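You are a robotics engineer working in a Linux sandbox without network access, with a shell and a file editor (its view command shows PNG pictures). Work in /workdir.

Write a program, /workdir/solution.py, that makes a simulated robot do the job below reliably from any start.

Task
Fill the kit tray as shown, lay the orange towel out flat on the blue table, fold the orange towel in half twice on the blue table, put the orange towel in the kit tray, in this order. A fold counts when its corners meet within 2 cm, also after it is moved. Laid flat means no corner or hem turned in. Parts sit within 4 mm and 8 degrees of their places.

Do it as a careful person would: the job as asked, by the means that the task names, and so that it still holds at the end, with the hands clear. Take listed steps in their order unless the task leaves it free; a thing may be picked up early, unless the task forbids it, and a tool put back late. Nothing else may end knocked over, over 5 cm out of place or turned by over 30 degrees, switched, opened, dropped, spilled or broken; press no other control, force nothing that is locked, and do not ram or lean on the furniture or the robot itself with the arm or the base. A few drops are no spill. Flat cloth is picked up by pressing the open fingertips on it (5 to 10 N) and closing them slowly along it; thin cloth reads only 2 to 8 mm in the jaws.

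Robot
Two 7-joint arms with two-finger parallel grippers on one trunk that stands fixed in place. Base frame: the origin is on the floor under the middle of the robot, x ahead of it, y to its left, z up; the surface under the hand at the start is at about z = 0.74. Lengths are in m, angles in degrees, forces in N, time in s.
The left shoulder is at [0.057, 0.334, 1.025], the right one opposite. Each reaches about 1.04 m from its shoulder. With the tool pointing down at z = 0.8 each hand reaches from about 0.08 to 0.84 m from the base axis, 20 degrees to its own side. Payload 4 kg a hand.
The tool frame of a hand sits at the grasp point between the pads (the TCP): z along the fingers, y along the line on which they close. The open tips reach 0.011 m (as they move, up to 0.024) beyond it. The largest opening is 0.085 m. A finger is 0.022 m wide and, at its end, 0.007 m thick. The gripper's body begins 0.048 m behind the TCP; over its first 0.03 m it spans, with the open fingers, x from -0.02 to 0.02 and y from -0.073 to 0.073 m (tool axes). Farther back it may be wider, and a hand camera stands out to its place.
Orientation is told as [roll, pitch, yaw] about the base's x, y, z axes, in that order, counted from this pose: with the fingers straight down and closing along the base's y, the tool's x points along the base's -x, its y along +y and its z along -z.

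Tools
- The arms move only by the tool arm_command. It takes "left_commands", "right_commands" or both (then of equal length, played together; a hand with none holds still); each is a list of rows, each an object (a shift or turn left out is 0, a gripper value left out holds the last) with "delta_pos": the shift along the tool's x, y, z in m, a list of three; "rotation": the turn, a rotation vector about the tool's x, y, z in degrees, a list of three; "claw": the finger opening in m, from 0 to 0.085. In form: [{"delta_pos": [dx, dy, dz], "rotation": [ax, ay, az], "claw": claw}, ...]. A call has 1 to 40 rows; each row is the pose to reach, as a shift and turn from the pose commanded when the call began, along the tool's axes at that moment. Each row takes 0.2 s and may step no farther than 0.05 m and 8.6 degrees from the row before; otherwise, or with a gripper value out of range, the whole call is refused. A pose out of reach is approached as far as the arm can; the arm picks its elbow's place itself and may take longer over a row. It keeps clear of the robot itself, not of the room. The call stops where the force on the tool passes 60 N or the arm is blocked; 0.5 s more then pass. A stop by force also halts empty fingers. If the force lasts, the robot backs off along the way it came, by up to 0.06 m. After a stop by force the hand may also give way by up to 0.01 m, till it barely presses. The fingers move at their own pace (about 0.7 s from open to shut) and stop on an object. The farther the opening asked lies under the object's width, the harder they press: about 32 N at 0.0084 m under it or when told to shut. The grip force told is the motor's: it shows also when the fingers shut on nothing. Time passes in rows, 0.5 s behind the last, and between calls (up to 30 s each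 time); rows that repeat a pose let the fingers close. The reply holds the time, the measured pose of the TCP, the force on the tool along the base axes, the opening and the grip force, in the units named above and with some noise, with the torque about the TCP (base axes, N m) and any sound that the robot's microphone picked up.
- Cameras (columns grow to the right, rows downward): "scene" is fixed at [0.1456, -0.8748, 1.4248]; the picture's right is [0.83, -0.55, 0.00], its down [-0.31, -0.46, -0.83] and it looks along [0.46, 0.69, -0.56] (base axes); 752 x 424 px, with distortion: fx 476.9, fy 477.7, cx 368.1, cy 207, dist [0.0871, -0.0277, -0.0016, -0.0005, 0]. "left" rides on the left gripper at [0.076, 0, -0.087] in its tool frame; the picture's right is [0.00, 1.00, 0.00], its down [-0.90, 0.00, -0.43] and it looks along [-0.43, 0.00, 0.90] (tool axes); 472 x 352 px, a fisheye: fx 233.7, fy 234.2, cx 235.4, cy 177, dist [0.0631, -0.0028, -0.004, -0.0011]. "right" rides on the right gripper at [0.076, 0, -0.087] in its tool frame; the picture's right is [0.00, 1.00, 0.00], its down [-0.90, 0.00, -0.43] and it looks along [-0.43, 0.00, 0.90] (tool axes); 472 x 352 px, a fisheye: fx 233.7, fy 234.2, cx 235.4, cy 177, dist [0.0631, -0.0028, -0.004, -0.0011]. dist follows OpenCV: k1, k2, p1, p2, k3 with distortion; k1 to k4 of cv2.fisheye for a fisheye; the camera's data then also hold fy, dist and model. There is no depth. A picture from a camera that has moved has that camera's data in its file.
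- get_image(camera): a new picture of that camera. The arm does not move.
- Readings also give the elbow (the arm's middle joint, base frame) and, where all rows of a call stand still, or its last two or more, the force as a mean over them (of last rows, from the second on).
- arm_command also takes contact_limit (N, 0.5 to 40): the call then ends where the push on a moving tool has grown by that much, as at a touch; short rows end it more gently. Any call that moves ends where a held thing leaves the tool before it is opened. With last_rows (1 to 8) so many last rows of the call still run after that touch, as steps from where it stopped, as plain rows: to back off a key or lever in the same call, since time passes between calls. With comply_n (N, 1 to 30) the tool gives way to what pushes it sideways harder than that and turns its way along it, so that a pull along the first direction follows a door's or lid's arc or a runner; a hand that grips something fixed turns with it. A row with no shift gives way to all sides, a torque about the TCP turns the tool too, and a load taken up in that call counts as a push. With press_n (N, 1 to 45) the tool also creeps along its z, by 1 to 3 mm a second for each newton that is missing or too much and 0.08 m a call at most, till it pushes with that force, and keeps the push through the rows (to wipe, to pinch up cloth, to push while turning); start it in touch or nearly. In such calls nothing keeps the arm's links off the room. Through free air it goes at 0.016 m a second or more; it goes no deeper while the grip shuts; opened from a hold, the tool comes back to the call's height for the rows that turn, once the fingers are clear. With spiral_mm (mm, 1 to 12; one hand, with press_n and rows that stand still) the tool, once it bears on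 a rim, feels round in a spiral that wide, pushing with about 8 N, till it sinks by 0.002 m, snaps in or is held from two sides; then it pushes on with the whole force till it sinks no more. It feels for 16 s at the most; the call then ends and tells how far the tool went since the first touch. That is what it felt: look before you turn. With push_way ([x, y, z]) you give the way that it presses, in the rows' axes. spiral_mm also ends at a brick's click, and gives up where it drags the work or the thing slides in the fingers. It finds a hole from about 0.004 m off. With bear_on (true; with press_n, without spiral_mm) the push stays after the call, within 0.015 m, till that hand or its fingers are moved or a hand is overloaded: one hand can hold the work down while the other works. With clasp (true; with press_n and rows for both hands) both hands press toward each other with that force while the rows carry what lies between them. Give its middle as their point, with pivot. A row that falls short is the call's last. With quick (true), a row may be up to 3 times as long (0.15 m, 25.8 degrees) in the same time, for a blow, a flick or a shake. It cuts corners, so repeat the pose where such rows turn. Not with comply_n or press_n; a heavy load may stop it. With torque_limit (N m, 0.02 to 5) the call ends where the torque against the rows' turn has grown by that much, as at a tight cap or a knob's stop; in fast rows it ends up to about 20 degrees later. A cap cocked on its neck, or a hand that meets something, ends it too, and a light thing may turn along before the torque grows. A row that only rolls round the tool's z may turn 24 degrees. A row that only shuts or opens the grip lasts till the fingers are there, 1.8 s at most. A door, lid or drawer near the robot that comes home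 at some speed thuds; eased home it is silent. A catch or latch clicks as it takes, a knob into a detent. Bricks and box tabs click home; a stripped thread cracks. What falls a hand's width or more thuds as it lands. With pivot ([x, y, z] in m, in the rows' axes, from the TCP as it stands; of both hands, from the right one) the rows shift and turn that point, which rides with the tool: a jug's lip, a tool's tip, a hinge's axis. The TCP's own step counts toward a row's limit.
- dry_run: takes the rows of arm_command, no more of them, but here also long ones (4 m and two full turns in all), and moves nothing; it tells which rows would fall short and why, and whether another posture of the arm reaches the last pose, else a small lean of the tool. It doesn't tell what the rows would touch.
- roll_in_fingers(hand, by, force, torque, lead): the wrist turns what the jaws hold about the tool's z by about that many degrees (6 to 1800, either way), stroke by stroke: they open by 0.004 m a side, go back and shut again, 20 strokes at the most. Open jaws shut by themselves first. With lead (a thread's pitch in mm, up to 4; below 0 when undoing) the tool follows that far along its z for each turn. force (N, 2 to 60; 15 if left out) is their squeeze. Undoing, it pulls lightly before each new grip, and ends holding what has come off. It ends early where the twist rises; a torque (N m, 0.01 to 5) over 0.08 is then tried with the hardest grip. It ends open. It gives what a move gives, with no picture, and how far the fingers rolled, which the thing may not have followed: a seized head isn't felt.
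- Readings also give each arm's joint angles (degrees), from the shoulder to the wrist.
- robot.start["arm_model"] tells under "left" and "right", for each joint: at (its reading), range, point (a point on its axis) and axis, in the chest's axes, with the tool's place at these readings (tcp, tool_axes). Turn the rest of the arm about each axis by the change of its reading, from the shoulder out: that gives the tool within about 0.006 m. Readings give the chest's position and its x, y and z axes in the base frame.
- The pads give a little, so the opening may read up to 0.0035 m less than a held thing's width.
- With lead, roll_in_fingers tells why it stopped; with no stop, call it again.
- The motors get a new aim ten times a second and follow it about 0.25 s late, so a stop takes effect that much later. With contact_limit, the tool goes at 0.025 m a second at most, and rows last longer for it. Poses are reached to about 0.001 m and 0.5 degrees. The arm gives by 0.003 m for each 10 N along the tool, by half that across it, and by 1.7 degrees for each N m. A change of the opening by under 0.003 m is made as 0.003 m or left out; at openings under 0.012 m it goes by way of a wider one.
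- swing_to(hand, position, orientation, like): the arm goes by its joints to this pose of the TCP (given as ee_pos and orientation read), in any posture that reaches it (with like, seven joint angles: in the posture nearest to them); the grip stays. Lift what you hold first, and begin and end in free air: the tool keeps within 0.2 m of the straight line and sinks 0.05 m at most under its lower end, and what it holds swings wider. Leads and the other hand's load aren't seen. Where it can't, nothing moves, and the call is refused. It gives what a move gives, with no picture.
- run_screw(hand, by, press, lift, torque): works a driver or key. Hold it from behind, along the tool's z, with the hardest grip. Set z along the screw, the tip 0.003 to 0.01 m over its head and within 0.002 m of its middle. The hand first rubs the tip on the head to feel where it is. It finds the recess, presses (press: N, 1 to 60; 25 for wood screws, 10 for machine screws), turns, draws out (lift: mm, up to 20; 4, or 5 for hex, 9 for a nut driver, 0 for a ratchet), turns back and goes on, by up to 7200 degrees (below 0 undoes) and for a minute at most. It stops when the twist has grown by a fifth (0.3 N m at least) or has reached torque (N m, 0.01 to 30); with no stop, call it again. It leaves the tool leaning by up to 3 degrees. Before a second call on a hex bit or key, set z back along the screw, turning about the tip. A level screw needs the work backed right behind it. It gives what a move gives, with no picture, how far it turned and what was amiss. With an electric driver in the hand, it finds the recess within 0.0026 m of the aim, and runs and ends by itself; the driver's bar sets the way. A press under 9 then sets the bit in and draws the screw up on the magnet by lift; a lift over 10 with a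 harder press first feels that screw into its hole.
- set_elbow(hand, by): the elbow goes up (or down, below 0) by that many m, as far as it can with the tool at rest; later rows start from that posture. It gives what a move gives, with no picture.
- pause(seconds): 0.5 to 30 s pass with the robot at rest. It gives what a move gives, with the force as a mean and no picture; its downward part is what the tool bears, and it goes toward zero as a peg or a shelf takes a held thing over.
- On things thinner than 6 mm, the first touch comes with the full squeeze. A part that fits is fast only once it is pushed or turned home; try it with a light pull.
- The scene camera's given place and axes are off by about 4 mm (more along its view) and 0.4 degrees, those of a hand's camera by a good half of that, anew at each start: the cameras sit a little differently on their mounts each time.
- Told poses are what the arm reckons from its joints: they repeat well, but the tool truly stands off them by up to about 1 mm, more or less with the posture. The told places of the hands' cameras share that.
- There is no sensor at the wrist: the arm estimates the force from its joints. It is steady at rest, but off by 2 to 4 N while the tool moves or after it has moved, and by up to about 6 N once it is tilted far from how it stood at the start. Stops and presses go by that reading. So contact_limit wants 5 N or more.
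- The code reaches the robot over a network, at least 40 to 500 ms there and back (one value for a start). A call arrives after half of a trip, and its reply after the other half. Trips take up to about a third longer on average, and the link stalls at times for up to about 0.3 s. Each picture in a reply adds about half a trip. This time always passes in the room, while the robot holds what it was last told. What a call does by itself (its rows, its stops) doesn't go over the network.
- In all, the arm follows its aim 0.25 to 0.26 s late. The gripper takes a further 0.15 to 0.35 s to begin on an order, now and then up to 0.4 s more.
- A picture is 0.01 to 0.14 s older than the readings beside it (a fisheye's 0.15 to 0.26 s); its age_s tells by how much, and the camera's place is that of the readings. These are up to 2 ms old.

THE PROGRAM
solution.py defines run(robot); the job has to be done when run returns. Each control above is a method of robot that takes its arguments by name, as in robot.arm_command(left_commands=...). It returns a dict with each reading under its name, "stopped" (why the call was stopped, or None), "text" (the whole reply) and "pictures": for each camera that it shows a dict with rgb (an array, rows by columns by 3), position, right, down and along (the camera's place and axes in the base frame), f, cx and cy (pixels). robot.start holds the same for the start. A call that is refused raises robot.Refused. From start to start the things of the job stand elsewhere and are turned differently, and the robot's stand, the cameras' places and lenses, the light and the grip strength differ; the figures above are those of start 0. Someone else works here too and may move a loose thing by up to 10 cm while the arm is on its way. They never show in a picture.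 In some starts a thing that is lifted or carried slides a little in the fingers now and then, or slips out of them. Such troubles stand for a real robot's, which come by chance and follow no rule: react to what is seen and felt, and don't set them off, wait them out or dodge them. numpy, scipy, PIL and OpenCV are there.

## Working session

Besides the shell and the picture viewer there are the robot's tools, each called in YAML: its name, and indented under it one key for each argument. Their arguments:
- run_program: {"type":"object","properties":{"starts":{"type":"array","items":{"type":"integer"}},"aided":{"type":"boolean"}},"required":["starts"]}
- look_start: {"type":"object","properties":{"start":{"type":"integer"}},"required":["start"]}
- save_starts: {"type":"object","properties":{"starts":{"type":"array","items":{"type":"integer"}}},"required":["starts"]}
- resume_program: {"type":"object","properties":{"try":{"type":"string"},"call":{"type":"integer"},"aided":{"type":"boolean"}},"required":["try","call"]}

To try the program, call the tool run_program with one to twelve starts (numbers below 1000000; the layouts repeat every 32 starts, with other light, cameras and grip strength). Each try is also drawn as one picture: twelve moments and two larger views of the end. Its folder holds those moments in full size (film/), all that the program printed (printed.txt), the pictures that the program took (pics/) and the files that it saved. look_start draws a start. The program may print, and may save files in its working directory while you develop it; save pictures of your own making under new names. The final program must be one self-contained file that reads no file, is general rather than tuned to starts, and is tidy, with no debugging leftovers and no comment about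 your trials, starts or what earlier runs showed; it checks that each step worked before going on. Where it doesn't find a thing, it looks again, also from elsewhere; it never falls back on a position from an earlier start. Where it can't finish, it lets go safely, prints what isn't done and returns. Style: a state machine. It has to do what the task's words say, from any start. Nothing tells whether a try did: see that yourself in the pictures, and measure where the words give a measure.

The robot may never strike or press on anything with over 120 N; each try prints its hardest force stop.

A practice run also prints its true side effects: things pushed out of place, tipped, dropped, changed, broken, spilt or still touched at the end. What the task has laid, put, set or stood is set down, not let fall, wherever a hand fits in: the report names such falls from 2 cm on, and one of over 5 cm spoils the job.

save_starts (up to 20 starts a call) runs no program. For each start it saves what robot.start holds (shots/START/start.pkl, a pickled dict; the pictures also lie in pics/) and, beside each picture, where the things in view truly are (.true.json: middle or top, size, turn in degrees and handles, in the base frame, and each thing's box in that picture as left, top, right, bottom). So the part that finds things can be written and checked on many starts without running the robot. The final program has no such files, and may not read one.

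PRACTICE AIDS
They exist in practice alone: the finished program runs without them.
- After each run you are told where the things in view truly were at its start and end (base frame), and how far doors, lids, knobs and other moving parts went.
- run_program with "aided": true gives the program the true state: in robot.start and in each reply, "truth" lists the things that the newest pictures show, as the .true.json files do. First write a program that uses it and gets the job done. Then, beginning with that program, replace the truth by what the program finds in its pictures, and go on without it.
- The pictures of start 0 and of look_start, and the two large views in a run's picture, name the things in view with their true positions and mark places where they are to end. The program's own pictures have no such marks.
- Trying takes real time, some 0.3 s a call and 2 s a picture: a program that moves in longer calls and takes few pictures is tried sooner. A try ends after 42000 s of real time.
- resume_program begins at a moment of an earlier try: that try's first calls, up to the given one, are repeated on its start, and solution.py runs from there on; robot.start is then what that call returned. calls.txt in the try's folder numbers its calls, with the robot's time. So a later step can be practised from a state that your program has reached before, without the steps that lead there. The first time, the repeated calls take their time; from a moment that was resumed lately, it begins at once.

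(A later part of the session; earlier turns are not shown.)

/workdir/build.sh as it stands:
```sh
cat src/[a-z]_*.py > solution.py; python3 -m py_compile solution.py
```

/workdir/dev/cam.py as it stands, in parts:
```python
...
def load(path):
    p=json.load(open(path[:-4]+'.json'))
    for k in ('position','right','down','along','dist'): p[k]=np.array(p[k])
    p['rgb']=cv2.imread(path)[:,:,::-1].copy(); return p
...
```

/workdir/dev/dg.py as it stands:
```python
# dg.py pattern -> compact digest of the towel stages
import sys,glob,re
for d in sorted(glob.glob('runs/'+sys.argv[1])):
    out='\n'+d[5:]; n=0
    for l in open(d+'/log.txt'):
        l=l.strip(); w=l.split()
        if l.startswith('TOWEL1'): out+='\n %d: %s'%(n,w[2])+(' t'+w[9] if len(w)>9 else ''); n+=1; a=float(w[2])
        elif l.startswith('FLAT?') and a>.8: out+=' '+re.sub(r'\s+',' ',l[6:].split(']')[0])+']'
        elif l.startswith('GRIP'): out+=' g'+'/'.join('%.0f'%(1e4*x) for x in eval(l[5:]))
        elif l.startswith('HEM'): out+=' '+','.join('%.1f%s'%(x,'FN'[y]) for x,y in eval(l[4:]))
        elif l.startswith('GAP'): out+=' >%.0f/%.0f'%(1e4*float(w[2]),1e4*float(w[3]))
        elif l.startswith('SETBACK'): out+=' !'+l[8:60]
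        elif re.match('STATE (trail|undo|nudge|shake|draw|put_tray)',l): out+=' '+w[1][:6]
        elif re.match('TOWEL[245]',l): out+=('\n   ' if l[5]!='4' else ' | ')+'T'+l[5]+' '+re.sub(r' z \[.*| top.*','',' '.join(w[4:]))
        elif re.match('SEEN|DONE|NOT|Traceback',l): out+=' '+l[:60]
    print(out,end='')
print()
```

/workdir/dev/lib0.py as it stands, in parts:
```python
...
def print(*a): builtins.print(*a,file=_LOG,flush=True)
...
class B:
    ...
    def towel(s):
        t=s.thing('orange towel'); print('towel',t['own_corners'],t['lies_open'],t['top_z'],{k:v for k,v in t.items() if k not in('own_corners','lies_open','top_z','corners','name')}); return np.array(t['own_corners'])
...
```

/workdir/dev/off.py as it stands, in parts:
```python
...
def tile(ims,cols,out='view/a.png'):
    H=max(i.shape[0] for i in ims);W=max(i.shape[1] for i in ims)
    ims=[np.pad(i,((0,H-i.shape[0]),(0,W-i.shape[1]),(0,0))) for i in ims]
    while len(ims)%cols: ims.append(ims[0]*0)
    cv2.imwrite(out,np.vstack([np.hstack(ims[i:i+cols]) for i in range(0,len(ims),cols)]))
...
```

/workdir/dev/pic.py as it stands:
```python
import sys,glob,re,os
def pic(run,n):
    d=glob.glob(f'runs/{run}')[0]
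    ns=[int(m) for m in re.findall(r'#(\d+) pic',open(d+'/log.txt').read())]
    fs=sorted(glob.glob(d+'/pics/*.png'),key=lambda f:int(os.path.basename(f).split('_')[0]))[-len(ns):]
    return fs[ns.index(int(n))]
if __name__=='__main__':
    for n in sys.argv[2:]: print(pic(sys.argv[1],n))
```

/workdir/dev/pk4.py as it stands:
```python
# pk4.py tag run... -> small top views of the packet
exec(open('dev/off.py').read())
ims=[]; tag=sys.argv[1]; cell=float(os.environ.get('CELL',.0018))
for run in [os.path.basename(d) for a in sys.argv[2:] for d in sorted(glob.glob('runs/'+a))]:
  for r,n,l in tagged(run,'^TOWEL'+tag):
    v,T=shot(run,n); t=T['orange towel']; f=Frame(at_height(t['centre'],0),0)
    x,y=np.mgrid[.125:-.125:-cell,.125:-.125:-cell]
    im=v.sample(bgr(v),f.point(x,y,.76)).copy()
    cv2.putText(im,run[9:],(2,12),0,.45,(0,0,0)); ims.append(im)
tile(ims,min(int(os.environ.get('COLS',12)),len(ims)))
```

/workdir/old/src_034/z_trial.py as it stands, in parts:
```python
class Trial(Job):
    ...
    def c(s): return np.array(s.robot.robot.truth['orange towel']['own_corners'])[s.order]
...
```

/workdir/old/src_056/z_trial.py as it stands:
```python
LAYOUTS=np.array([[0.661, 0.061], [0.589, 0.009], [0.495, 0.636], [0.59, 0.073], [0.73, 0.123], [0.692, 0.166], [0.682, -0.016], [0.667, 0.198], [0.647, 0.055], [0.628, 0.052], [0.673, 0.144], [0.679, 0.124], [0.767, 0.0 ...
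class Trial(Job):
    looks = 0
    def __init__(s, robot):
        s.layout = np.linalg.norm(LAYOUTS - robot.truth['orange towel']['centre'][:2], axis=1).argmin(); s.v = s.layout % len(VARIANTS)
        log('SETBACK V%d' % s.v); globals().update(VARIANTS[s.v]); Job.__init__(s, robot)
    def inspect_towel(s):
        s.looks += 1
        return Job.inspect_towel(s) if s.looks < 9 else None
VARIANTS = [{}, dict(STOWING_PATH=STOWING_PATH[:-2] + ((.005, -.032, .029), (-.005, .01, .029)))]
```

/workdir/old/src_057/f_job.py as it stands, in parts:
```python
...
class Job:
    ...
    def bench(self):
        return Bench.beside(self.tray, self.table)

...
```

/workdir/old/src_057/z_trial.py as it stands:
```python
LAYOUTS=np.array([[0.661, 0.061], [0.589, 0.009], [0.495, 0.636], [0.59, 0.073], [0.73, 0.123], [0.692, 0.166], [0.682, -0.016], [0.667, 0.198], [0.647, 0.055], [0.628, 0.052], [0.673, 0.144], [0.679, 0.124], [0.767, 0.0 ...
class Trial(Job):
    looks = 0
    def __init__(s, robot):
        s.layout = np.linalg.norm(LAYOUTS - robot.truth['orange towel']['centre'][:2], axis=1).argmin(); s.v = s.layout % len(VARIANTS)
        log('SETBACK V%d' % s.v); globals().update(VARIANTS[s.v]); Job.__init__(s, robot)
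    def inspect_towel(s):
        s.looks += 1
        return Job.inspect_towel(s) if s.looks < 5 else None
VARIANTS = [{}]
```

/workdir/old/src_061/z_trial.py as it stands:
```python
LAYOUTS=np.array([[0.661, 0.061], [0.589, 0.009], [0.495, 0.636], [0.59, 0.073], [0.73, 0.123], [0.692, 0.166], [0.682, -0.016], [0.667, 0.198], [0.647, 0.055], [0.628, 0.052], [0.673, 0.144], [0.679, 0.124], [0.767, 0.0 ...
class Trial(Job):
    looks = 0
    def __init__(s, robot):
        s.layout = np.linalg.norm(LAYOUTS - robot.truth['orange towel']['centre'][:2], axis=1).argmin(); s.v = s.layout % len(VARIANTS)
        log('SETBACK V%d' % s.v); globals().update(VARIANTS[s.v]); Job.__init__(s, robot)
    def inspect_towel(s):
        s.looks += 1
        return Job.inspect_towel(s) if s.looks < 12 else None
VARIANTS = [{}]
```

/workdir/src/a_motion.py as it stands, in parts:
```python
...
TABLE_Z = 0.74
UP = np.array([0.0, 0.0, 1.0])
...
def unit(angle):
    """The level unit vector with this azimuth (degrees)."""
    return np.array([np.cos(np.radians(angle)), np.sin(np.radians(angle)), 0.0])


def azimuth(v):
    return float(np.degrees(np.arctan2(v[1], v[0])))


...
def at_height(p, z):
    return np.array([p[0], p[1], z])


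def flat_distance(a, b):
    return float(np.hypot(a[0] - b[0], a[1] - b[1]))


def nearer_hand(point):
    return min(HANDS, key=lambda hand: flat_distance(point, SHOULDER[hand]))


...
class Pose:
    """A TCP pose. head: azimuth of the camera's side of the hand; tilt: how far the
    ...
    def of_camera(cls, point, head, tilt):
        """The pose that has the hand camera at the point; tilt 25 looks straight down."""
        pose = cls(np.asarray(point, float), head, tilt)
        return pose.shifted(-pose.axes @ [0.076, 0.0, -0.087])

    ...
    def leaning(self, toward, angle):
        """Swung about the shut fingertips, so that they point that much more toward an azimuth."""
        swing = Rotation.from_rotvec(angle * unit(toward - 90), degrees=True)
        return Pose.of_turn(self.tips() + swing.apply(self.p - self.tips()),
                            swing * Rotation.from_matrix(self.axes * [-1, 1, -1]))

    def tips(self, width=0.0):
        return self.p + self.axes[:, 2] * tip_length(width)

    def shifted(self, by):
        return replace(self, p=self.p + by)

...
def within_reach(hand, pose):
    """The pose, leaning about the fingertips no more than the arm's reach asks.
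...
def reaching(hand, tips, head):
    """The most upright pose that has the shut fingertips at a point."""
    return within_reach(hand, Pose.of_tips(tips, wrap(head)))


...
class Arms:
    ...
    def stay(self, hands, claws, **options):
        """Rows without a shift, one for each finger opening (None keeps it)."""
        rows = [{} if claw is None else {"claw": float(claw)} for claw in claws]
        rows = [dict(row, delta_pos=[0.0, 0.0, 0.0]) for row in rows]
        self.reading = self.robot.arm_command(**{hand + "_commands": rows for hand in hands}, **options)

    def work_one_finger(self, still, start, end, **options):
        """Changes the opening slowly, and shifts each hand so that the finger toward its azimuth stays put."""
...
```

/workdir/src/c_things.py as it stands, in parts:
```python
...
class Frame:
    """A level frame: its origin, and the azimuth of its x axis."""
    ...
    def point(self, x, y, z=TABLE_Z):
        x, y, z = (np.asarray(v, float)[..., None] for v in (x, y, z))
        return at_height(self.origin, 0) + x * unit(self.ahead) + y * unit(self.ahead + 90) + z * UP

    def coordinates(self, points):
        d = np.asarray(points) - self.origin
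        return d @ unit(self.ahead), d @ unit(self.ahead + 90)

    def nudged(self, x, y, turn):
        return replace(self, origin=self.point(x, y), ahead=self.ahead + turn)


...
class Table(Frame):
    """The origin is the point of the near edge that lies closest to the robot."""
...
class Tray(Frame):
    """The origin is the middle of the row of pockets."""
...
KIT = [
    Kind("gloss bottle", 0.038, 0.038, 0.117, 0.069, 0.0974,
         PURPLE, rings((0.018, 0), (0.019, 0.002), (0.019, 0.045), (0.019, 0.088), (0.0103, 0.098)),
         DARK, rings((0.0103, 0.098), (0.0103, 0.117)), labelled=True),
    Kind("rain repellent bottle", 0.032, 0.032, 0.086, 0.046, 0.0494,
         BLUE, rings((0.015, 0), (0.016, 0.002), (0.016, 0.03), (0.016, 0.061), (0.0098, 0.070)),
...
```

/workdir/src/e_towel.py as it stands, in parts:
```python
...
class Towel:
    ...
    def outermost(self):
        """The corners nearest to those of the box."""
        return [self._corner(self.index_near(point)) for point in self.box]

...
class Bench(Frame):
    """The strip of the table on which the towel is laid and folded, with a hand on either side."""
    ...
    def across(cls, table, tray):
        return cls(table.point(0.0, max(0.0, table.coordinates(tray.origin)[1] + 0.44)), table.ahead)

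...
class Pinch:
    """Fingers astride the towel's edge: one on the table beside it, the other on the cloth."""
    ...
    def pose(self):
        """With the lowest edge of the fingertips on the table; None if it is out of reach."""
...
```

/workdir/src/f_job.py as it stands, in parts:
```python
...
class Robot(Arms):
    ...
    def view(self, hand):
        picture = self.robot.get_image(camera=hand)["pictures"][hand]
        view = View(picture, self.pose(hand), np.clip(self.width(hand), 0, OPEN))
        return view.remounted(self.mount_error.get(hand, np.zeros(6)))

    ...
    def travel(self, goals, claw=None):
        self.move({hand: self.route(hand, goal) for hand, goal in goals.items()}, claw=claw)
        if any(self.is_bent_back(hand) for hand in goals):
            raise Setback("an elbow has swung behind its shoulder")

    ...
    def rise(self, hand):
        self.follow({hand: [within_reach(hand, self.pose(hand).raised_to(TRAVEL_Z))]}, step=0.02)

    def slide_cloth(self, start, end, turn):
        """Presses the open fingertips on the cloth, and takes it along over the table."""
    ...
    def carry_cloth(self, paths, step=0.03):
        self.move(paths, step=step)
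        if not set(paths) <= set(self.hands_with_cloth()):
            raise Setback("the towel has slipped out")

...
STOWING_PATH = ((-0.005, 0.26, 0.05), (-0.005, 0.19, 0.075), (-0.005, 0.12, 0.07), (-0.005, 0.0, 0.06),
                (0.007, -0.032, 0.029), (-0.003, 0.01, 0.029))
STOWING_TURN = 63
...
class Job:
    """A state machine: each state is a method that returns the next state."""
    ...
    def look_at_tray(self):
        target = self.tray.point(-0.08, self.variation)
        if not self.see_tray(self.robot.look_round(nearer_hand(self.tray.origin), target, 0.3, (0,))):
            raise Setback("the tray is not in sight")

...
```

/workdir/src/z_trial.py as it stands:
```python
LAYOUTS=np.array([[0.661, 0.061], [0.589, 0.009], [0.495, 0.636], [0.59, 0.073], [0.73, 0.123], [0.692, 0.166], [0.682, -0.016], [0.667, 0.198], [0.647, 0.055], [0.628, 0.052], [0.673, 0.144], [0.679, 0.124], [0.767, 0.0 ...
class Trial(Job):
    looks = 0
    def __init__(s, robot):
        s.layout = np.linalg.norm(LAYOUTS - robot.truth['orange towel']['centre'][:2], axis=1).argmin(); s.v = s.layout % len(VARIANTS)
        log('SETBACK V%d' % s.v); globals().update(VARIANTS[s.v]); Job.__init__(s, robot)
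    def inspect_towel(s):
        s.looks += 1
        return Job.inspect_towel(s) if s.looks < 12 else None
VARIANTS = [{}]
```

View /workdir/view/a.png

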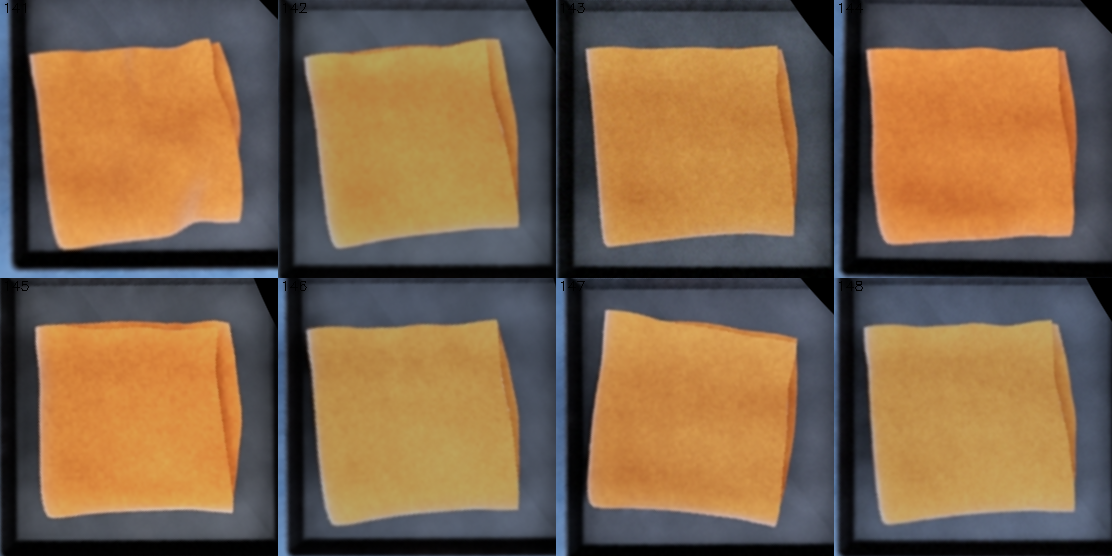

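```bash
cd /workdir; cat dev/trial_packet.py dev/var.sh dev/stow5_var.py; sed -n '/STATE check_second_fold/,/STATE check_stowed/p' runs/062_start144/log.txt | cut -c1-120 | head -16; grep -n "" runs/062_start144/calls.txt | sed -n 322,332p | cut -c1-120
```

```text
class Base(Job):
    def get_bearings(s):
        r = s.robot.robot; r.get_image(camera='scene'); T = r.truth
        c = T['blue table_top']['top']; t = T['kit tray_top']; a = t['yaw'] + 90
        s.table = Table(np.array([c[0] - .364, 0, 0]), 0, c[1] - .6, c[1] + .6); s.tray = Tray(np.array(t['top']) + .157 * unit(a), a)
        s.filled = list(KIT)
        c = np.array(T['orange towel']['own_corners']); z = np.argsort(-c[:, 2]); s.order = [z[1], z[2], z[3], z[0]]
        s.robot.mount_error['right'] = np.array(MOUNT); s.see_towel(at_height(T['orange towel']['centre'], .74), 0.28, 4)
        return s.stow_towel
    def recover(s): return None
    def finish(s): return None
    def snap(s, tag, hands=['right']):
        s.robot.stay(hands, [None])
        for h in hands: s.robot.view(h)
        tips = s.robot.pose(hands[0]).tips()
        log('SNAP', tag, *[np.int32((p - tips) * 1e3) for p in s.c[[3, 0, 1, 2]]], 'h %.0f w %.1f' % (1e3 * (tips[2] - .74), 1e3 * s.robot.width(hands[0])))
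    @property
    def c(s): return np.array(s.robot.robot.truth['orange towel']['own_corners'])[s.order]
MOUNT=[0.00204, 0.004, -0.00416, -0.12286, 0.06875, -0.02437]
# var.sh base trial "constants"
(cat dev/$1; echo "$3"; cat dev/$2) > src/z_trial.py; sh build.sh
    relaid = False
    def check_stowed(s):
        Job.check_stowed(s)
        if s.relaid: return None
        s.relaid = True
        robot, hand = s.robot, 'right'; c = s.towel.outermost[1 if s.turn else 2]; inward = azimuth(s.towel.box.mean(0) - c.point)
        pinch = Pinch(hand, c.point, inward, inward - 90, opening=.082, gap=0.004, slope=8)
        robot.pinch([pinch], press=12, least_width=0.008)
        robot.carry_cloth({hand: [reaching(hand, at_height(robot.pose(hand).tips(), TABLE_Z + .045), pinch.head)]}, step=0.018)
        robot.work_one_finger({hand: inward}, 0.012, pinch.opening)
        robot.move({hand: [robot.pose(hand).shifted(0.08 * UP)]}, step=0.02)
        return s.check_stowed
    def stow_towel(self):
        robot, hand, box, v = self.robot, "right", self.towel.box, self.v
        self.see_tray(robot.look_round(hand, self.tray.point(-0.08, self.variation), 0.3, (0,)))
        drag = v != 2; self.turn = 0 if drag else -90; H = (.045, .029, .045, .035)[v]
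        packet = Frame(box.mean(0), azimuth(box[0] - box[1]) - 90); bed = Frame(self.tray.bed_middle, self.tray.ahead + self.turn)
        inward = packet.ahead + 135
        pinch = Pinch(hand, self.towel.outermost[2].point, inward, inward - 90, opening=.082, gap=0.004, slope=8)
        robot.pinch([pinch], press=12, least_width=0.008)
        tips = robot.pose(hand).tips(); L = .17
        x, y = packet.coordinates(tips); head = bed.ahead + 45 + 18 * drag
        over = lambda along, height: bed.point(x, y, TABLE_Z + height) + (along + .008) * unit(bed.ahead + 135)
        if drag:
            on = lambda dy, h, dx=-.005: reaching(hand, bed.point(x + dx, y + dy, TABLE_Z + h), head)
            first = [reaching(hand, tips + .02 * UP, pinch.head), on(.26, .05), on(.19, .075), on(.12, .07)]
            second = [on(.02, .06), on(0.005, H)]
            if v == 1: second = [on(0, .06), on(-.02, H, .005), on(.005, H)]
            if v == 3: second[1] = second[1].leaning(head - 90, 25)
        else:
            second = [reaching(hand, over(a, h), head) for a, h in [(L - .007, L + .09), (L - .007, L + .015), (0, H)]]
            first = [reaching(hand, tips + .7 * L * unit(inward) + .25 * UP, pinch.head)] + second[:1] * 2
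        robot.carry_cloth({hand: first}, step=0.018)
        robot.carry_cloth({hand: second}, step=0.018)
        robot.view(hand)
        robot.work_one_finger({hand: head + 90}, 0.012, pinch.opening)
        robot.view(hand)
        robot.move({hand: [robot.pose(hand).shifted(0.08 * UP)]}, step=0.02)
        return self.check_stowed
STATE check_second_fold
   #320 717.7 l [0.365, 0.7771, 1.0397] [0.2, 15.2, -124.9] F [-0.9, -3.4, -0.2] w 0.0853 0.1 q [-42, 22, 21, 83, -11, 6
   #321 722.9 r [0.5129, -0.0451, 0.9176] [0.2, 11.9, -136.6] F [0.0, 0.7, -2.4] w 0.0853 0.1 q [4, 36, -42, 92, 30, 50,
   #322 723.7 r [0.5131, -0.0454, 0.9178] [0.1, 12.0, -136.7] F [-0.1, 0.7, -2.5] w 0.0853 0.1 q [4, 36, -42, 92, 30, 50
   #323 pic right
   #324 726.6 r [0.5004, 0.0049, 0.9184] [0.0, 11.9, 168.4] F [-0.1, -2.3, -2.1] w 0.0853 0.0 q [30, 36, -20, 84, 26, 58
   #325 727.4 r [0.5004, 0.0048, 0.9186] [0.0, 11.9, 168.5] F [0.0, -2.1, -2.1] w 0.0853 0.0 q [30, 36, -20, 84, 26, 58,
   #326 pic right
TABLE 0.42800822719721543 -0.00269187564274985 -0.3603460633872402 0.09945482808645831
TOWEL4 area 0.25 size 185 175 (2 -13) (3 -10) (4 -6) MAX 13 z [20 13  8  3]
STATE stow_towel
   #327 731.8 r [0.6206, -0.3933, 0.9399] [0.0, 12.2, 173.8] F [-1.0, 0.0, -2.4] w 0.0853 0.0 q [-22, 34, -26, 85, 19, 5
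   #328 732.6 r [0.6206, -0.3928, 0.9401] [0.1, 12.3, 173.9] F [-1.1, 0.0, -2.5] w 0.0853 0.0 q [-22, 34, -26, 85, 19, 5
   #329 pic right
TRAY share 0.64 [-1.4 -0.8] 0.1
   #330 735.9 r [0.6141, -0.0684, 0.7844] [-8.3, -0.1, -138.6] F [-2.1, -2.1, -0.3] w 0.0824 0.1 q [7, 63, -35, 62, 25, 
322:322 723.7 s arm_command
323:323 723.8 s get_image
324:324 726.6 s arm_command
325:325 727.4 s arm_command
326:326 727.5 s get_image
327:327 731.8 s arm_command
328:328 732.6 s arm_command
329:329 732.8 s get_image
330:330 735.9 s arm_command
331:331 737.6 s arm_command
332:332 739.0 s arm_command
```

```bash
cd /workdir && cp src/z_trial.py dev/z_trial_full.py && cat > dev/trial_held.py <<'E'
class Trial(Job):
    def run(s):
        robot, hand = s.robot, 'right'; r = robot.robot; here = robot.pose(hand); tips = here.tips()
        end = Frame(np.array([*END, .74]), HEAD - 63).nudged(.003, -.01, 0)
        def on(out, left, h, lean=0, turn=0): 
            p = reaching(hand, end.point(out, left, TABLE_Z + h), HEAD + turn)
            return p.leaning(HEAD - 90, lean) if lean else p
        path = [reaching(hand, tips + 0.02 * UP, here.head)] + [on(*k) for k in PATH]
        if SNAP:
            robot.travel({'left': within_reach('left', Pose.of_camera(np.array([.36, -.08, .87]), -55, 70))})
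            for p in path:
                robot.carry_cloth({hand: [p]}, step=0.018); robot.stay([hand], [None]); robot.view('left'); s.tell()
        else: robot.carry_cloth({hand: path}, step=STEP)
        robot.work_one_finger({hand: robot.pose(hand).head + 90}, 0.012, .082)
        robot.rise(hand); robot.view(hand); s.tell()
    def tell(s):
        t = s.robot.robot.truth['orange towel']; c = np.array(t['own_corners'])[[0, 3, 2, 1]]
        print(*[np.int32(np.round((p - c[0])[:2] * 1e3)) for p in c[1:]], 'MAX %.0f' % (1e3 * max(flat_distance(a, b) for a in c for b in c)), np.int32(1e3 * (c[:, 2] - .74)), np.int32(1e3 * (t['centre'] - s.robot.pose('right').tips())))
SNAP, STEP, PATH, END, HEAD = 0, .018, STOWING_PATH, (0.6248, -0.3643), 62
E
cat > dev/held.sh <<'E'
(cat dev/trial_held.py; echo "$1") > src/z_trial.py; sh build.sh
E
sh dev/held.sh "SNAP=1; PATH=[*PATH[:3],(-.005,.08,.067),(-.005,.04,.063),*PATH[3:]]"
```

```text
(no output)
```

resume_program:
  try: "062_start144"
  call: 333
  aided: true

```text
start 144: the program ran to its end; ended at 781 s after 32 calls; force stops 0; side effects: none; picture: runs/063_start144/film.png
truly, at the start (base frame, m): gloss bottle middle [0.517, 0.497, 0.798], turned -119.0 degrees; rain repellent bottle middle [0.601, 0.395, 0.783], turned -161.0 degrees; scent vial middle [0.721, 0.452, 0.773], turned -92.0 degrees; wax pot middle [0.7, 0.385, 0.764], turned -12.0 degrees; applicator block middle [0.495, 0.307, 0.766], turned 150.0 degrees; orange towel middle [0.719, 0.194, 0.76], its own corners [[0.757, 0.282, 0.744], [0.819, 0.148, 0.746], [0.757, 0.075, 0.743], [0.593, 0.315, 0.743]], 35% lying open; blue table top [0.794, -0.01, 0.74], turned -90.0 degrees; kit tray top [0.595, -0.345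, 0.744], turned -90.0 degrees
truly, at the end (base frame, m): gloss bottle middle [0.76, -0.249, 0.806], turned -180.0 degrees; rain repellent bottle middle [0.759, -0.295, 0.791], turned -170.0 degrees; scent vial middle [0.758, -0.336, 0.781], turned -116.0 degrees; wax pot middle [0.757, -0.389, 0.772], turned -140.0 degrees; applicator block middle [0.755, -0.445, 0.774], turned 89.0 degrees; orange towel middle [0.601, -0.334, 0.757], its own corners [[0.684, -0.406, 0.762], [0.674, -0.398, 0.747], [0.684, -0.409, 0.747], [0.686, -0.414, 0.751]], 26% lying open; blue table top [0.794, -0.01, 0.74], turned -90.0 degrees; kit tray top [0.601, -0.342, 0.744], turned -91.0 degrees; kit tray middle [0.636, -0.343, 0.756], turned -91.0 degrees; leaflet middle [0.993, -0.308, 0.873], turned -101.0 degrees
[-11 -10] [-9 -8] [-8 -7] MAX 15 [67 32 26 20] [-32  37  -5]
[ -5 -13] [ -4 -10] [-4 -9] MAX 14 [96 62 56 50] [-32  26 -26]
[ -5 -13] [ -4 -10] [-4 -9] MAX 14 [123  86  81  75] [-16  32 -38]
[ -6 -12] [ -4 -10] [-4 -8] MAX 13 [118  81  76  71] [-18  37 -29]
[ -5 -13] [ -4 -10] [-4 -9] MAX 14 [113  78  73  68] [-22  41 -20]
[ -6 -12] [ -4 -10] [-4 -8] MAX 13 [110  74  70  64] [-18  36 -29]
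[ -6 -13] [ -5 -10] [-4 -9] MAX 14 [107  72  67  61] [-19  37 -29]
[ -5 -11] [-4 -9] [-4 -8] MAX 12 [76 41 36 30] [-27  45  -6]
[ -6 -12] [ -5 -10] [-4 -8] MAX 13 [76 41 36 30] [-28  34  -6]
[ 2 -8] [ 0 -3] [-10   8] MAX 20 [22 11  7  7] [ -54   45 -128]
```

```bash
cd /workdir && rm -f view/a.png; python3 - <<'E'
exec(open('dev/off.py').read())
fs=sorted(glob.glob('runs/063_start144/pics/*left.png'))[-9:]
print(fs[0],len(fs))
tile([cv2.resize(cv2.imread(f)[60:260,60:400],None,fx=1.2,fy=1.2) for f in fs],3)
E
```

```text
runs/063_start144/pics/384_left.png 9
```

View /workdir/view/a.png

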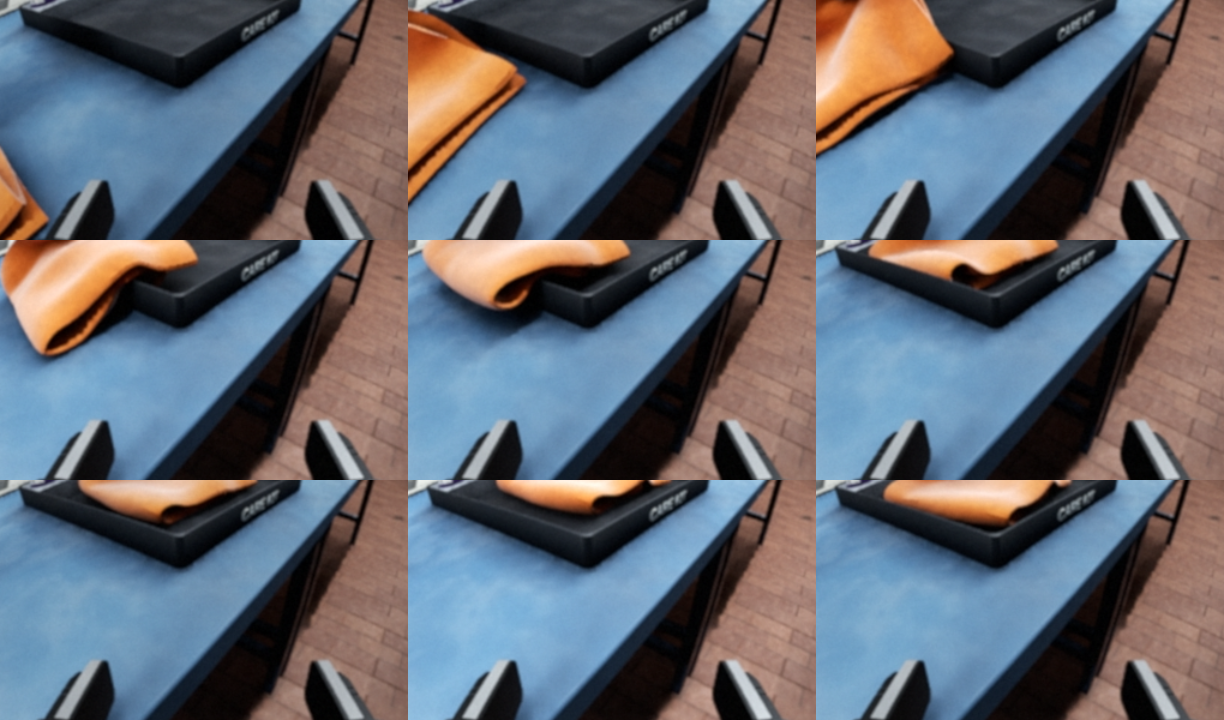

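```bash
cd /workdir && sh dev/held.sh "PATH=[*PATH[:4],(.007,-.025,.04),(-.015,.0,.075),(-.04,.04,.1),(-.015,.015,.075),(.003,.003,.029)]"
```

```text
(no output)
```

resume_program:
  try: "062_start144"
  call: 333
  aided: true

```text
start 144: the program ran to its end; ended at 761 s after 5 calls; force stops 0; side effects: none; picture: runs/064_start144/film.png
truly, at the start (base frame, m): gloss bottle middle [0.517, 0.497, 0.798], turned -119.0 degrees; rain repellent bottle middle [0.601, 0.395, 0.783], turned -161.0 degrees; scent vial middle [0.721, 0.452, 0.773], turned -92.0 degrees; wax pot middle [0.7, 0.385, 0.764], turned -12.0 degrees; applicator block middle [0.495, 0.307, 0.766], turned 150.0 degrees; orange towel middle [0.719, 0.194, 0.76], its own corners [[0.757, 0.282, 0.744], [0.819, 0.148, 0.746], [0.757, 0.075, 0.743], [0.593, 0.315, 0.743]], 35% lying open; blue table top [0.794, -0.01, 0.74], turned -90.0 degrees; kit tray top [0.595, -0.345, 0.744], turned -90.0 degrees
truly, at the end (base frame, m): gloss bottle middle [0.76, -0.249, 0.806], turned -180.0 degrees; rain repellent bottle middle [0.759, -0.295, 0.791], turned -170.0 degrees; scent vial middle [0.758, -0.336, 0.781], turned -116.0 degrees; wax pot middle [0.757, -0.389, 0.772], turned -140.0 degrees; applicator block middle [0.755, -0.445, 0.774], turned 89.0 degrees; orange towel middle [0.61, -0.347, 0.756], its own corners [[0.686, -0.417, 0.765], [0.687, -0.412, 0.747], [0.688, -0.427, 0.747], [0.689, -0.43, 0.752]], 27% lying open; blue table top [0.794, -0.01, 0.74], turned -90.0 degrees; kit tray top [0.601, -0.342, 0.744], turned -91.0 degrees; kit tray middle [0.636, -0.343, 0.756], turned -91.0 degrees; leaflet middle [0.993, -0.308, 0.873], turned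 -101.0 degrees; folded t-shirt middle [0.665, 0.978, 0.769], turned -89.0 degrees; folded t-shirt middle [0.661, 0.968, 0.749], turned -91.0 degrees
[  3 -13] [  2 -10] [1 5] MAX 18 [25 12  7  7] [ -46   38 -129]
```

```bash
cd /workdir; sh dev/held.sh "PATH=[PATH[0],(*PATH[1],20),(*PATH[2],45),(*PATH[3],45),(.007,-.032,.035,30),PATH[5]]"
```

```text
(no output)
```

resume_program:
  try: "062_start144"
  call: 333
  aided: true

```text
start 144: the program ran to its end; ended at 760 s after 5 calls; force stops 0; side effects: none; picture: runs/065_start144/film.png
truly, at the start (base frame, m): gloss bottle middle [0.517, 0.497, 0.798], turned -119.0 degrees; rain repellent bottle middle [0.601, 0.395, 0.783], turned -161.0 degrees; scent vial middle [0.721, 0.452, 0.773], turned -92.0 degrees; wax pot middle [0.7, 0.385, 0.764], turned -12.0 degrees; applicator block middle [0.495, 0.307, 0.766], turned 150.0 degrees; orange towel middle [0.719, 0.194, 0.76], its own corners [[0.757, 0.282, 0.744], [0.819, 0.148, 0.746], [0.757, 0.075, 0.743], [0.593, 0.315, 0.743]], 35% lying open; blue table top [0.794, -0.01, 0.74], turned -90.0 degrees; kit tray top [0.595, -0.345, 0.744], turned -90.0 degrees
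truly, at the end (base frame, m): gloss bottle middle [0.76, -0.249, 0.806], turned -180.0 degrees; rain repellent bottle middle [0.759, -0.295, 0.791], turned -170.0 degrees; scent vial middle [0.758, -0.336, 0.781], turned -116.0 degrees; wax pot middle [0.757, -0.389, 0.772], turned -140.0 degrees; applicator block middle [0.755, -0.445, 0.774], turned 89.0 degrees; orange towel middle [0.604, -0.326, 0.756], its own corners [[0.663, -0.419, 0.763], [0.661, -0.405, 0.747], [0.667, -0.418, 0.747], [0.663, -0.425, 0.748]], 27% lying open; blue table top [0.794, -0.01, 0.74], turned -90.0 degrees; kit tray top [0.601, -0.342, 0.744], turned -91.0 degrees; kit tray middle [0.636, -0.343, 0.756], turned -91.0 degrees; leaflet middle [0.993, -0.308, 0.873], turned -101.0 degrees; folded t-shirt middle [0.665, 0.978, 0.769], turned -89.0 degrees; folded t-shirt middle [0.661, 0.968, 0.749], turned -91.0 degrees
[ 0 -6] [4 1] [-2 14] MAX 20 [23  8  7  7] [ -47   53 -129]
```

```bash
cd /workdir && sh dev/held.sh "PATH=[*PATH[:4],(.007,-.03,.04),(-.012,.005,.07),(-.04,.06,.1),(-.06,.1,.1),(-.04,.06,.1),(-.015,.025,.075),(0,.008,.029)]"
```

```text
(no output)
```

resume_program:
  try: "062_start144"
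  call: 333
  aided: true

```text
start 144: the program ran to its end; ended at 763 s after 6 calls; force stops 0; side effects: none; picture: runs/066_start144/film.png
truly, at the start (base frame, m): gloss bottle middle [0.517, 0.497, 0.798], turned -119.0 degrees; rain repellent bottle middle [0.601, 0.395, 0.783], turned -161.0 degrees; scent vial middle [0.721, 0.452, 0.773], turned -92.0 degrees; wax pot middle [0.7, 0.385, 0.764], turned -12.0 degrees; applicator block middle [0.495, 0.307, 0.766], turned 150.0 degrees; orange towel middle [0.719, 0.194, 0.76], its own corners [[0.757, 0.282, 0.744], [0.819, 0.148, 0.746], [0.757, 0.075, 0.743], [0.593, 0.315, 0.743]], 35% lying open; blue table top [0.794, -0.01, 0.74], turned -90.0 degrees; kit tray top [0.595, -0.345, 0.744], turned -90.0 degrees
truly, at the end (base frame, m): gloss bottle middle [0.76, -0.249, 0.806], turned -180.0 degrees; rain repellent bottle middle [0.759, -0.295, 0.791], turned -170.0 degrees; scent vial middle [0.758, -0.336, 0.781], turned -116.0 degrees; wax pot middle [0.757, -0.389, 0.772], turned -140.0 degrees; applicator block middle [0.755, -0.445, 0.774], turned 89.0 degrees; orange towel middle [0.602, -0.333, 0.756], its own corners [[0.683, -0.404, 0.763], [0.69, -0.393, 0.747], [0.685, -0.41, 0.747], [0.684, -0.415, 0.751]], 27% lying open; blue table top [0.794, -0.01, 0.74], turned -90.0 degrees; kit tray top [0.601, -0.342, 0.744], turned -91.0 degrees; kit tray middle [0.636, -0.343, 0.756], turned -91.0 degrees; leaflet middle [0.993, -0.308, 0.873], turned -101.0 degrees; folded t-shirt middle [0.665, 0.978, 0.769], turned -89.0 degrees; folded t-shirt middle [0.661, 0.968, 0.749], turned -91.0 degrees
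[  1 -11] [ 2 -6] [ 7 11] MAX 23 [23 11  7  7] [ -56   49 -130]
```

```bash
cd /workdir && sh dev/held.sh "
def run2(s):
    robot, hand = s.robot, 'right'
    def cycle(tag, moves, first=False):
        if not first:
            t = robot.robot.truth['orange towel']; c = np.array(t['own_corners']); p = max(c, key=lambda q: flat_distance(q, t['centre'])); a = azimuth(t['centre'] - p)
            robot.pinch([Pinch(hand, p - .004 * unit(a), a, a - 90, opening=.082, gap=.004, slope=8)], press=12, least_width=.008)
        here = robot.pose(hand); tips = here.tips(); robot.view(hand); print(tag, 'held', end=' '); s.tell()
        robot.carry_cloth({hand: [reaching(hand, at_height(tips, TABLE_Z + h) + [x, y, 0], here.head + turn) for x, y, h, turn in moves]}, step=.018)
        robot.work_one_finger({hand: robot.pose(hand).head + 90}, 0.012, .082); robot.rise(hand); robot.view(hand); print(tag, end=' '); s.tell()
    cycle('none', [(0, 0, .025, 0)], True)
    cycle('drag low', [(0, 0, .025, 0), (0, -.05, .025, 10)])
    cycle('lift', [(0, 0, .025, 0), (-.03, .03, .075, 0), (0, 0, .025, 0)])
    cycle('drag high', [(0, 0, .025, 0), (0, 0, .075, 10), (0, -.03, .075, 10), (0.01, -.06, .025, 10)])
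    cycle('push', [(0, 0, .025, 0), (-.01, .042, .025, 0)])
Trial.run = run2"
```

```text
(no output)
```

resume_program:
  try: "062_start144"
  call: 333
  aided: true

```text
start 144: the program ran to its end; ended at 835 s after 42 calls; force stops 0; side effects: none; picture: runs/067_start144/film.png
truly, at the start (base frame, m): gloss bottle middle [0.517, 0.497, 0.798], turned -119.0 degrees; rain repellent bottle middle [0.601, 0.395, 0.783], turned -161.0 degrees; scent vial middle [0.721, 0.452, 0.773], turned -92.0 degrees; wax pot middle [0.7, 0.385, 0.764], turned -12.0 degrees; applicator block middle [0.495, 0.307, 0.766], turned 150.0 degrees; orange towel middle [0.719, 0.194, 0.76], its own corners [[0.757, 0.282, 0.744], [0.819, 0.148, 0.746], [0.757, 0.075, 0.743], [0.593, 0.315, 0.743]], 35% lying open; blue table top [0.794, -0.01, 0.74], turned -90.0 degrees; kit tray top [0.595, -0.345, 0.744], turned -90.0 degrees
truly, at the end (base frame, m): gloss bottle middle [0.76, -0.249, 0.806], turned -180.0 degrees; rain repellent bottle middle [0.759, -0.295, 0.791], turned -170.0 degrees; scent vial middle [0.758, -0.336, 0.781], turned -116.0 degrees; wax pot middle [0.757, -0.389, 0.772], turned -140.0 degrees; applicator block middle [0.755, -0.445, 0.774], turned 89.0 degrees; orange towel middle [0.523, -0.053, 0.751], its own corners [[0.616, -0.092, 0.76], [0.622, -0.097, 0.743], [0.621, -0.104, 0.746], [0.621, -0.109, 0.751]], 27% lying open; blue table top [0.794, -0.01, 0.74], turned -90.0 degrees; kit tray top [0.601, -0.342, 0.744], turned -91.0 degrees; kit tray middle [0.636, -0.343, 0.756], turned -91.0 degrees; folded t-shirt middle [0.665, 0.978, 0.769], turned -89.0 degrees; folded t-shirt middle [0.661, 0.968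, 0.749], turned -91.0 degrees
none held [-13  -5] [-12  -2] [-11  -1] MAX 14 [55 20 15  9] [-33  37   3]
none [ -1 -15] [ -4 -12] [-2 -8] MAX 15 [20 13  7  3] [ -53   61 -135]
drag low held [-13  -6] [-15  -6] [-13  -3] MAX 16 [45 20 14  9] [-35  33   4]
drag low [  3 -18] [  0 -16] [ -1 -11] MAX 18 [21 13  7  3] [ -66   49 -134]
lift held [-11  -8] [-13  -8] [-12  -5] MAX 15 [52 20 14 10] [-40  27   4]
lift [  4 -18] [  2 -16] [ 4 -8] MAX 18 [20 13  6  3] [ -65   47 -135]
drag high held [-13  -8] [-13  -7] [-11   0] MAX 15 [51 19 11  9] [-41  26   4]
drag high [  4 -17] [  5 -11] [ 5 -5] MAX 17 [21 11  7  3] [ -66   40 -134]
push held [-11  -9] [-9 -3] [-7  1] MAX 14 [52 17 10  7] [-39  26   5]
push [  5 -17] [  5 -12] [ 6 -5] MAX 18 [20 11  6  3] [ -68   45 -134]
```

```bash
cd /workdir; python3 dev/dg.py "058_*" | grep -E "T[245]|start" | cut -c1-150; sed -n '/def stow_towel/,/def check_stowed/p' runs/058_start290/solution.py; cat dev/stow3_var.py | cut -c1-200
```

```text
058_start290 !V0 draw_t !a move ended early (stopped in row 16 (left hand): t put_tr put_tr
   T2 362 179 L (-2 -18) R (-14 -1) g83 | T4 180 189 (-0 -6) (-6 -6) (8 -4) MAX 14 g125
   T5 183 187 (-9 -15) (-15 -17) (-10 -10) MAX 23
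058_start322 !V0 draw_t put_tr put_tr
   T2 371 728 L (0 -16) R (-13 -2) shake_ g32 trail_
058_start354 !V0 draw_t !a move ended early (stopped in row 9 (left hand): th put_tr put_tr
   T2 373 722 L (4 -18) R (-9 -6) shake_ g29 trail_
058_start386 !V0 draw_t !a move ended early (stopped in row 29 (left hand): t nudge_ nudge_ nudge_ nudge_ nudge_ nudge_ nudge_ nudge_ nudge_ nudge_ nu
    def stow_towel(self):
        """Takes the towel by its four corners and draws it over the rim into the tray."""
        self.look_at_tray()
        robot, hand = self.robot, nearer_hand(self.tray.origin)
        box, corner, bed = self.towel.box, self.towel.outermost[2].point, Frame(self.tray.bed_middle, self.tray.ahead)
        packet = Frame(box.mean(0), self.table.ahead + wrap(azimuth(box[0] - box[1]) - self.table.ahead, 90))
        far = np.sign(packet.coordinates(corner)[0])
        head = packet.ahead + far * 45
        pinch = Pinch(hand, corner, head + 90, head, opening=0.082, gap=0.004, slope=8)
        robot.pinch([pinch], press=12, least_width=0.008)
        tips, head = robot.pose(hand).tips(), bed.ahead + far * STOWING_TURN
        x, y = packet.coordinates(tips)
        path = [reaching(hand, bed.point(x + far * out, y + left, TABLE_Z + height), head)
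                for out, left, height in STOWING_PATH]
        robot.carry_cloth({hand: [reaching(hand, tips + 0.02 * UP, pinch.head), *path]}, step=0.018)
        robot.work_one_finger({hand: head + 90}, 0.012, pinch.opening)
        robot.move({hand: [robot.pose(hand).shifted(0.08 * UP)]}, step=0.02)
        return self.check_stowed

    def check_stowed(self):
    def stow_towel(self):
        robot, hand, box, v = self.robot, "right", self.towel.box, self.v
        self.see_tray(robot.look_round(hand, self.tray.point(-0.08, self.variation), 0.3, (0,)))
        drag = v in (0, 3); self.turn = 0 if drag else -90
        packet = Frame(box.mean(0), azimuth(box[0] - box[1]) - 90); bed = Frame(self.tray.bed_middle, self.tray.ahead + self.turn)
        way, opening, half = (90, .07, .088) if v > 1 else (135, .082, .126)
        edge = self.towel.edge_near(box[2] - {2: .04, 3: .07}[v] * unit(packet.ahead)) if v > 1 else self.towel.outermost[2].point
        inward = packet.ahead + way
        pinch = Pinch(hand, edge, inward, inward - 90, opening=opening, gap=0.004, slope=8)
        robot.pinch([pinch], press=12, least_width=0.008)
        tips = robot.pose(hand).tips(); L = 2 * half - opening
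        x, y = packet.coordinates(tips); head = bed.ahead + way - 90
        over = lambda along, height: bed.point(x, y, TABLE_Z + height) + (along + .008) * unit(bed.ahead + way)
        if drag:
            on = lambda dy, h, dx=-.005: reaching(hand, bed.point(x + dx, y + dy, TABLE_Z + h), head)
            first = [reaching(hand, tips + .02 * UP, pinch.head), on(.26, .05), on(.19, .075), on(.12, .07)]
            second = [on(.02, .06), on(0, .029)]
        else:
            lean = lambda pose, a: within_reach(hand, pose.leaning(pose.head - 90, a * (v == 1)))
            stations = [(L - .007, L + .09, 40), (L - .007, L + .015, 40), (L / 2, L / 2 + .022, 30), (0, 0.029, 0)]
            second = [lean(reaching(hand, over(a, h), head), l) for a, h, l in stations]
            first = [lean(reaching(hand, tips + a * unit(inward) + h * UP, pinch.head), l) for a, h, l in ((.25 * L, .09, 30), (.7 * L, L + .08, 40))] + second[:1] * 2
        robot.carry_cloth({hand: first}, step=0.018)
        robot.view(hand); robot.robot.get_image(camera='scene')
        robot.carry_cloth({hand: second}, step=0.018)
        robot.view(hand)
        robot.work_one_finger({hand: head + 90}, 0.012, pinch.opening)
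        robot.move({hand: [robot.pose(hand).shifted(0.08 * UP)]}, step=0.02)
        return self.check_stowed
```

```bash
cd /workdir && cat > dev/turned_var.py <<'E'
    turned = False
    def check_second_fold(s):
        nxt = Job.check_second_fold(s)
        if nxt == s.shake_out or not TURNED: return nxt
        if s.turned or s.bench.is_sideways: return s.stow_turned
        start, s.towel_spot = s.towel_spot, s.bench.point(0.18, -0.08)
        s.bench = replace(s.bench, ahead=s.bench.ahead - 90); s.turned = True
        s.robot.slide_cloth(start, s.towel_spot, -90)
        return s.check_second_fold
    def stow_turned(self):
        self.look_at_tray(); self.turned = False
        robot, hand = self.robot, nearer_hand(self.tray.origin)
        box, bed = self.towel.box, Frame(self.tray.bed_middle, self.tray.ahead - 90)
        packet = Frame(box.mean(0), azimuth(box[0] - box[1]) - 90)
        pinch = Pinch(hand, self.towel.outermost[2].point, packet.ahead + 135, packet.ahead + 45, opening=0.082, gap=0.004, slope=8)
        robot.pinch([pinch], press=12, least_width=0.008)
        tips, head = robot.pose(hand).tips(), bed.ahead + 90 - STOWING_TURN
        x, y = packet.coordinates(tips)
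        room = pinch.opening / 2 * unit(head - 90)
        path = [reaching(hand, bed.point(x - left, y - out, TABLE_Z + height) + room, head).shifted(-room) for out, left, height in STOWING_PATH]
        robot.carry_cloth({hand: [reaching(hand, tips + 0.02 * UP, pinch.head), *path]}, step=0.018)
        robot.work_one_finger({hand: head + 90}, 0.012, pinch.opening)
        robot.rise(hand)
        return self.check_stowed
E
python3 - <<'E'
import pickle
s=pickle.load(open('/workdir/runs/062_start144/views.pkl','rb'))[329]
open('/workdir/dev/head144.py','w').write('''class Trial(Job):
    def get_bearings(s):
        robot=s.robot; r = robot.robot; r.get_image(camera='scene'); T = r.truth; hand='right'
        c = T['blue table_top']['top']; t = T['kit tray_top']; a = t['yaw'] + 90
        s.table = Table(np.array([c[0] - .364, 0, 0]), 0, c[1] - .6, c[1] + .6); s.tray = Tray(np.array(t['top']) + .157 * unit(a), a)
        s.filled = list(KIT); s.order = [3, 2, 1, 0]; s.bench = Bench.across(s.table, s.tray)
        robot.mount_error['right'] = np.array(%s)
        robot.carry_cloth({hand: [reaching(hand, at_height(robot.pose(hand).tips(), .765), robot.pose(hand).head)]})
        robot.work_one_finger({hand: robot.pose(hand).head + 90}, 0.012, .082); robot.rise(hand)
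        s.towel_spot = at_height(T['orange towel']['centre'], .74)
        return s.check_second_fold
    def recover(s): return None
    def finish(s): return None
    def shake_out(s): return None
''' % list(map(float,s['mount'].round(5))))
E
(cat dev/head144.py dev/turned_var.py; echo TURNED=1) > src/z_trial.py; sh build.sh
```

```text
(no output)
```

resume_program:
  try: "062_start144"
  call: 333
  aided: true

```text
start 144: the program ran to its end; ended at 835 s after 39 calls; force stops 0; side effects: none; picture: runs/068_start144/film.png
truly, at the start (base frame, m): gloss bottle middle [0.517, 0.497, 0.798], turned -119.0 degrees; rain repellent bottle middle [0.601, 0.395, 0.783], turned -161.0 degrees; scent vial middle [0.721, 0.452, 0.773], turned -92.0 degrees; wax pot middle [0.7, 0.385, 0.764], turned -12.0 degrees; applicator block middle [0.495, 0.307, 0.766], turned 150.0 degrees; orange towel middle [0.719, 0.194, 0.76], its own corners [[0.757, 0.282, 0.744], [0.819, 0.148, 0.746], [0.757, 0.075, 0.743], [0.593, 0.315, 0.743]], 35% lying open; blue table top [0.794, -0.01, 0.74], turned -90.0 degrees; kit tray top [0.595, -0.345, 0.744], turned -90.0 degrees
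truly, at the end (base frame, m): gloss bottle middle [0.76, -0.249, 0.806], turned -180.0 degrees; rain repellent bottle middle [0.759, -0.295, 0.791], turned -170.0 degrees; scent vial middle [0.758, -0.336, 0.781], turned -116.0 degrees; wax pot middle [0.757, -0.389, 0.772], turned -140.0 degrees; applicator block middle [0.755, -0.445, 0.774], turned 89.0 degrees; orange towel middle [0.603, -0.332, 0.755], its own corners [[0.537, -0.414, 0.765], [0.527, -0.405, 0.747], [0.516, -0.405, 0.748], [0.517, -0.409, 0.755]], 27% lying open; blue table top [0.794, -0.01, 0.74], turned -90.0 degrees; kit tray top [0.601, -0.342, 0.744], turned -91.0 degrees; kit tray middle [0.636, -0.343, 0.756], turned -91.0 degrees; leaflet middle [0.993, -0.308, 0.873], turned -101.0 degrees; folded t-shirt middle [0.665, 0.978, 0.769], turned -89.0 degrees; folded t-shirt middle [0.661, 0.968, 0.749], turned -91.0 degrees
```

```bash
cd /workdir && grep -E "^TOWEL|SETB" runs/068_start144/log.txt; rm -f view/a.png; COLS=4 CELL=.0009 python3 dev/pk4.py "[45]" "068_*"
```

```text
TOWEL4 area 0.25 size 186 174 (0 -15) (-4 -13) (-1 -8) MAX 15 z [20 13  7  3]
TOWEL4 area 0.25 size 187 175 (2 -14) (-2 -12) (1 -5) MAX 14 z [20 12  7  3]
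TOWEL5 area 0.26 size 185 182 (-5 -20) (-9 -21) (-9 -10) MAX 23 z [25 15  8  7]
```

View /workdir/view/a.png

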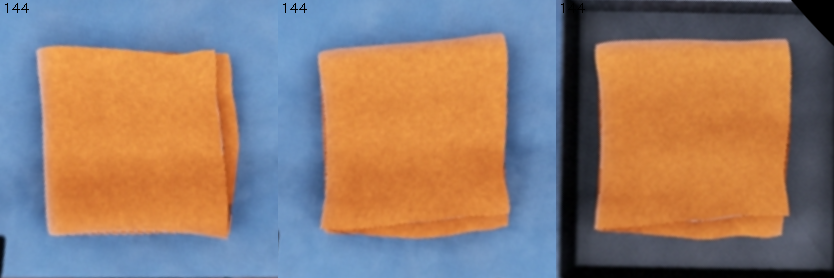

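```bash
cd /workdir; sh dev/held.sh "STEP=.048"
```

```text
(no output)
```

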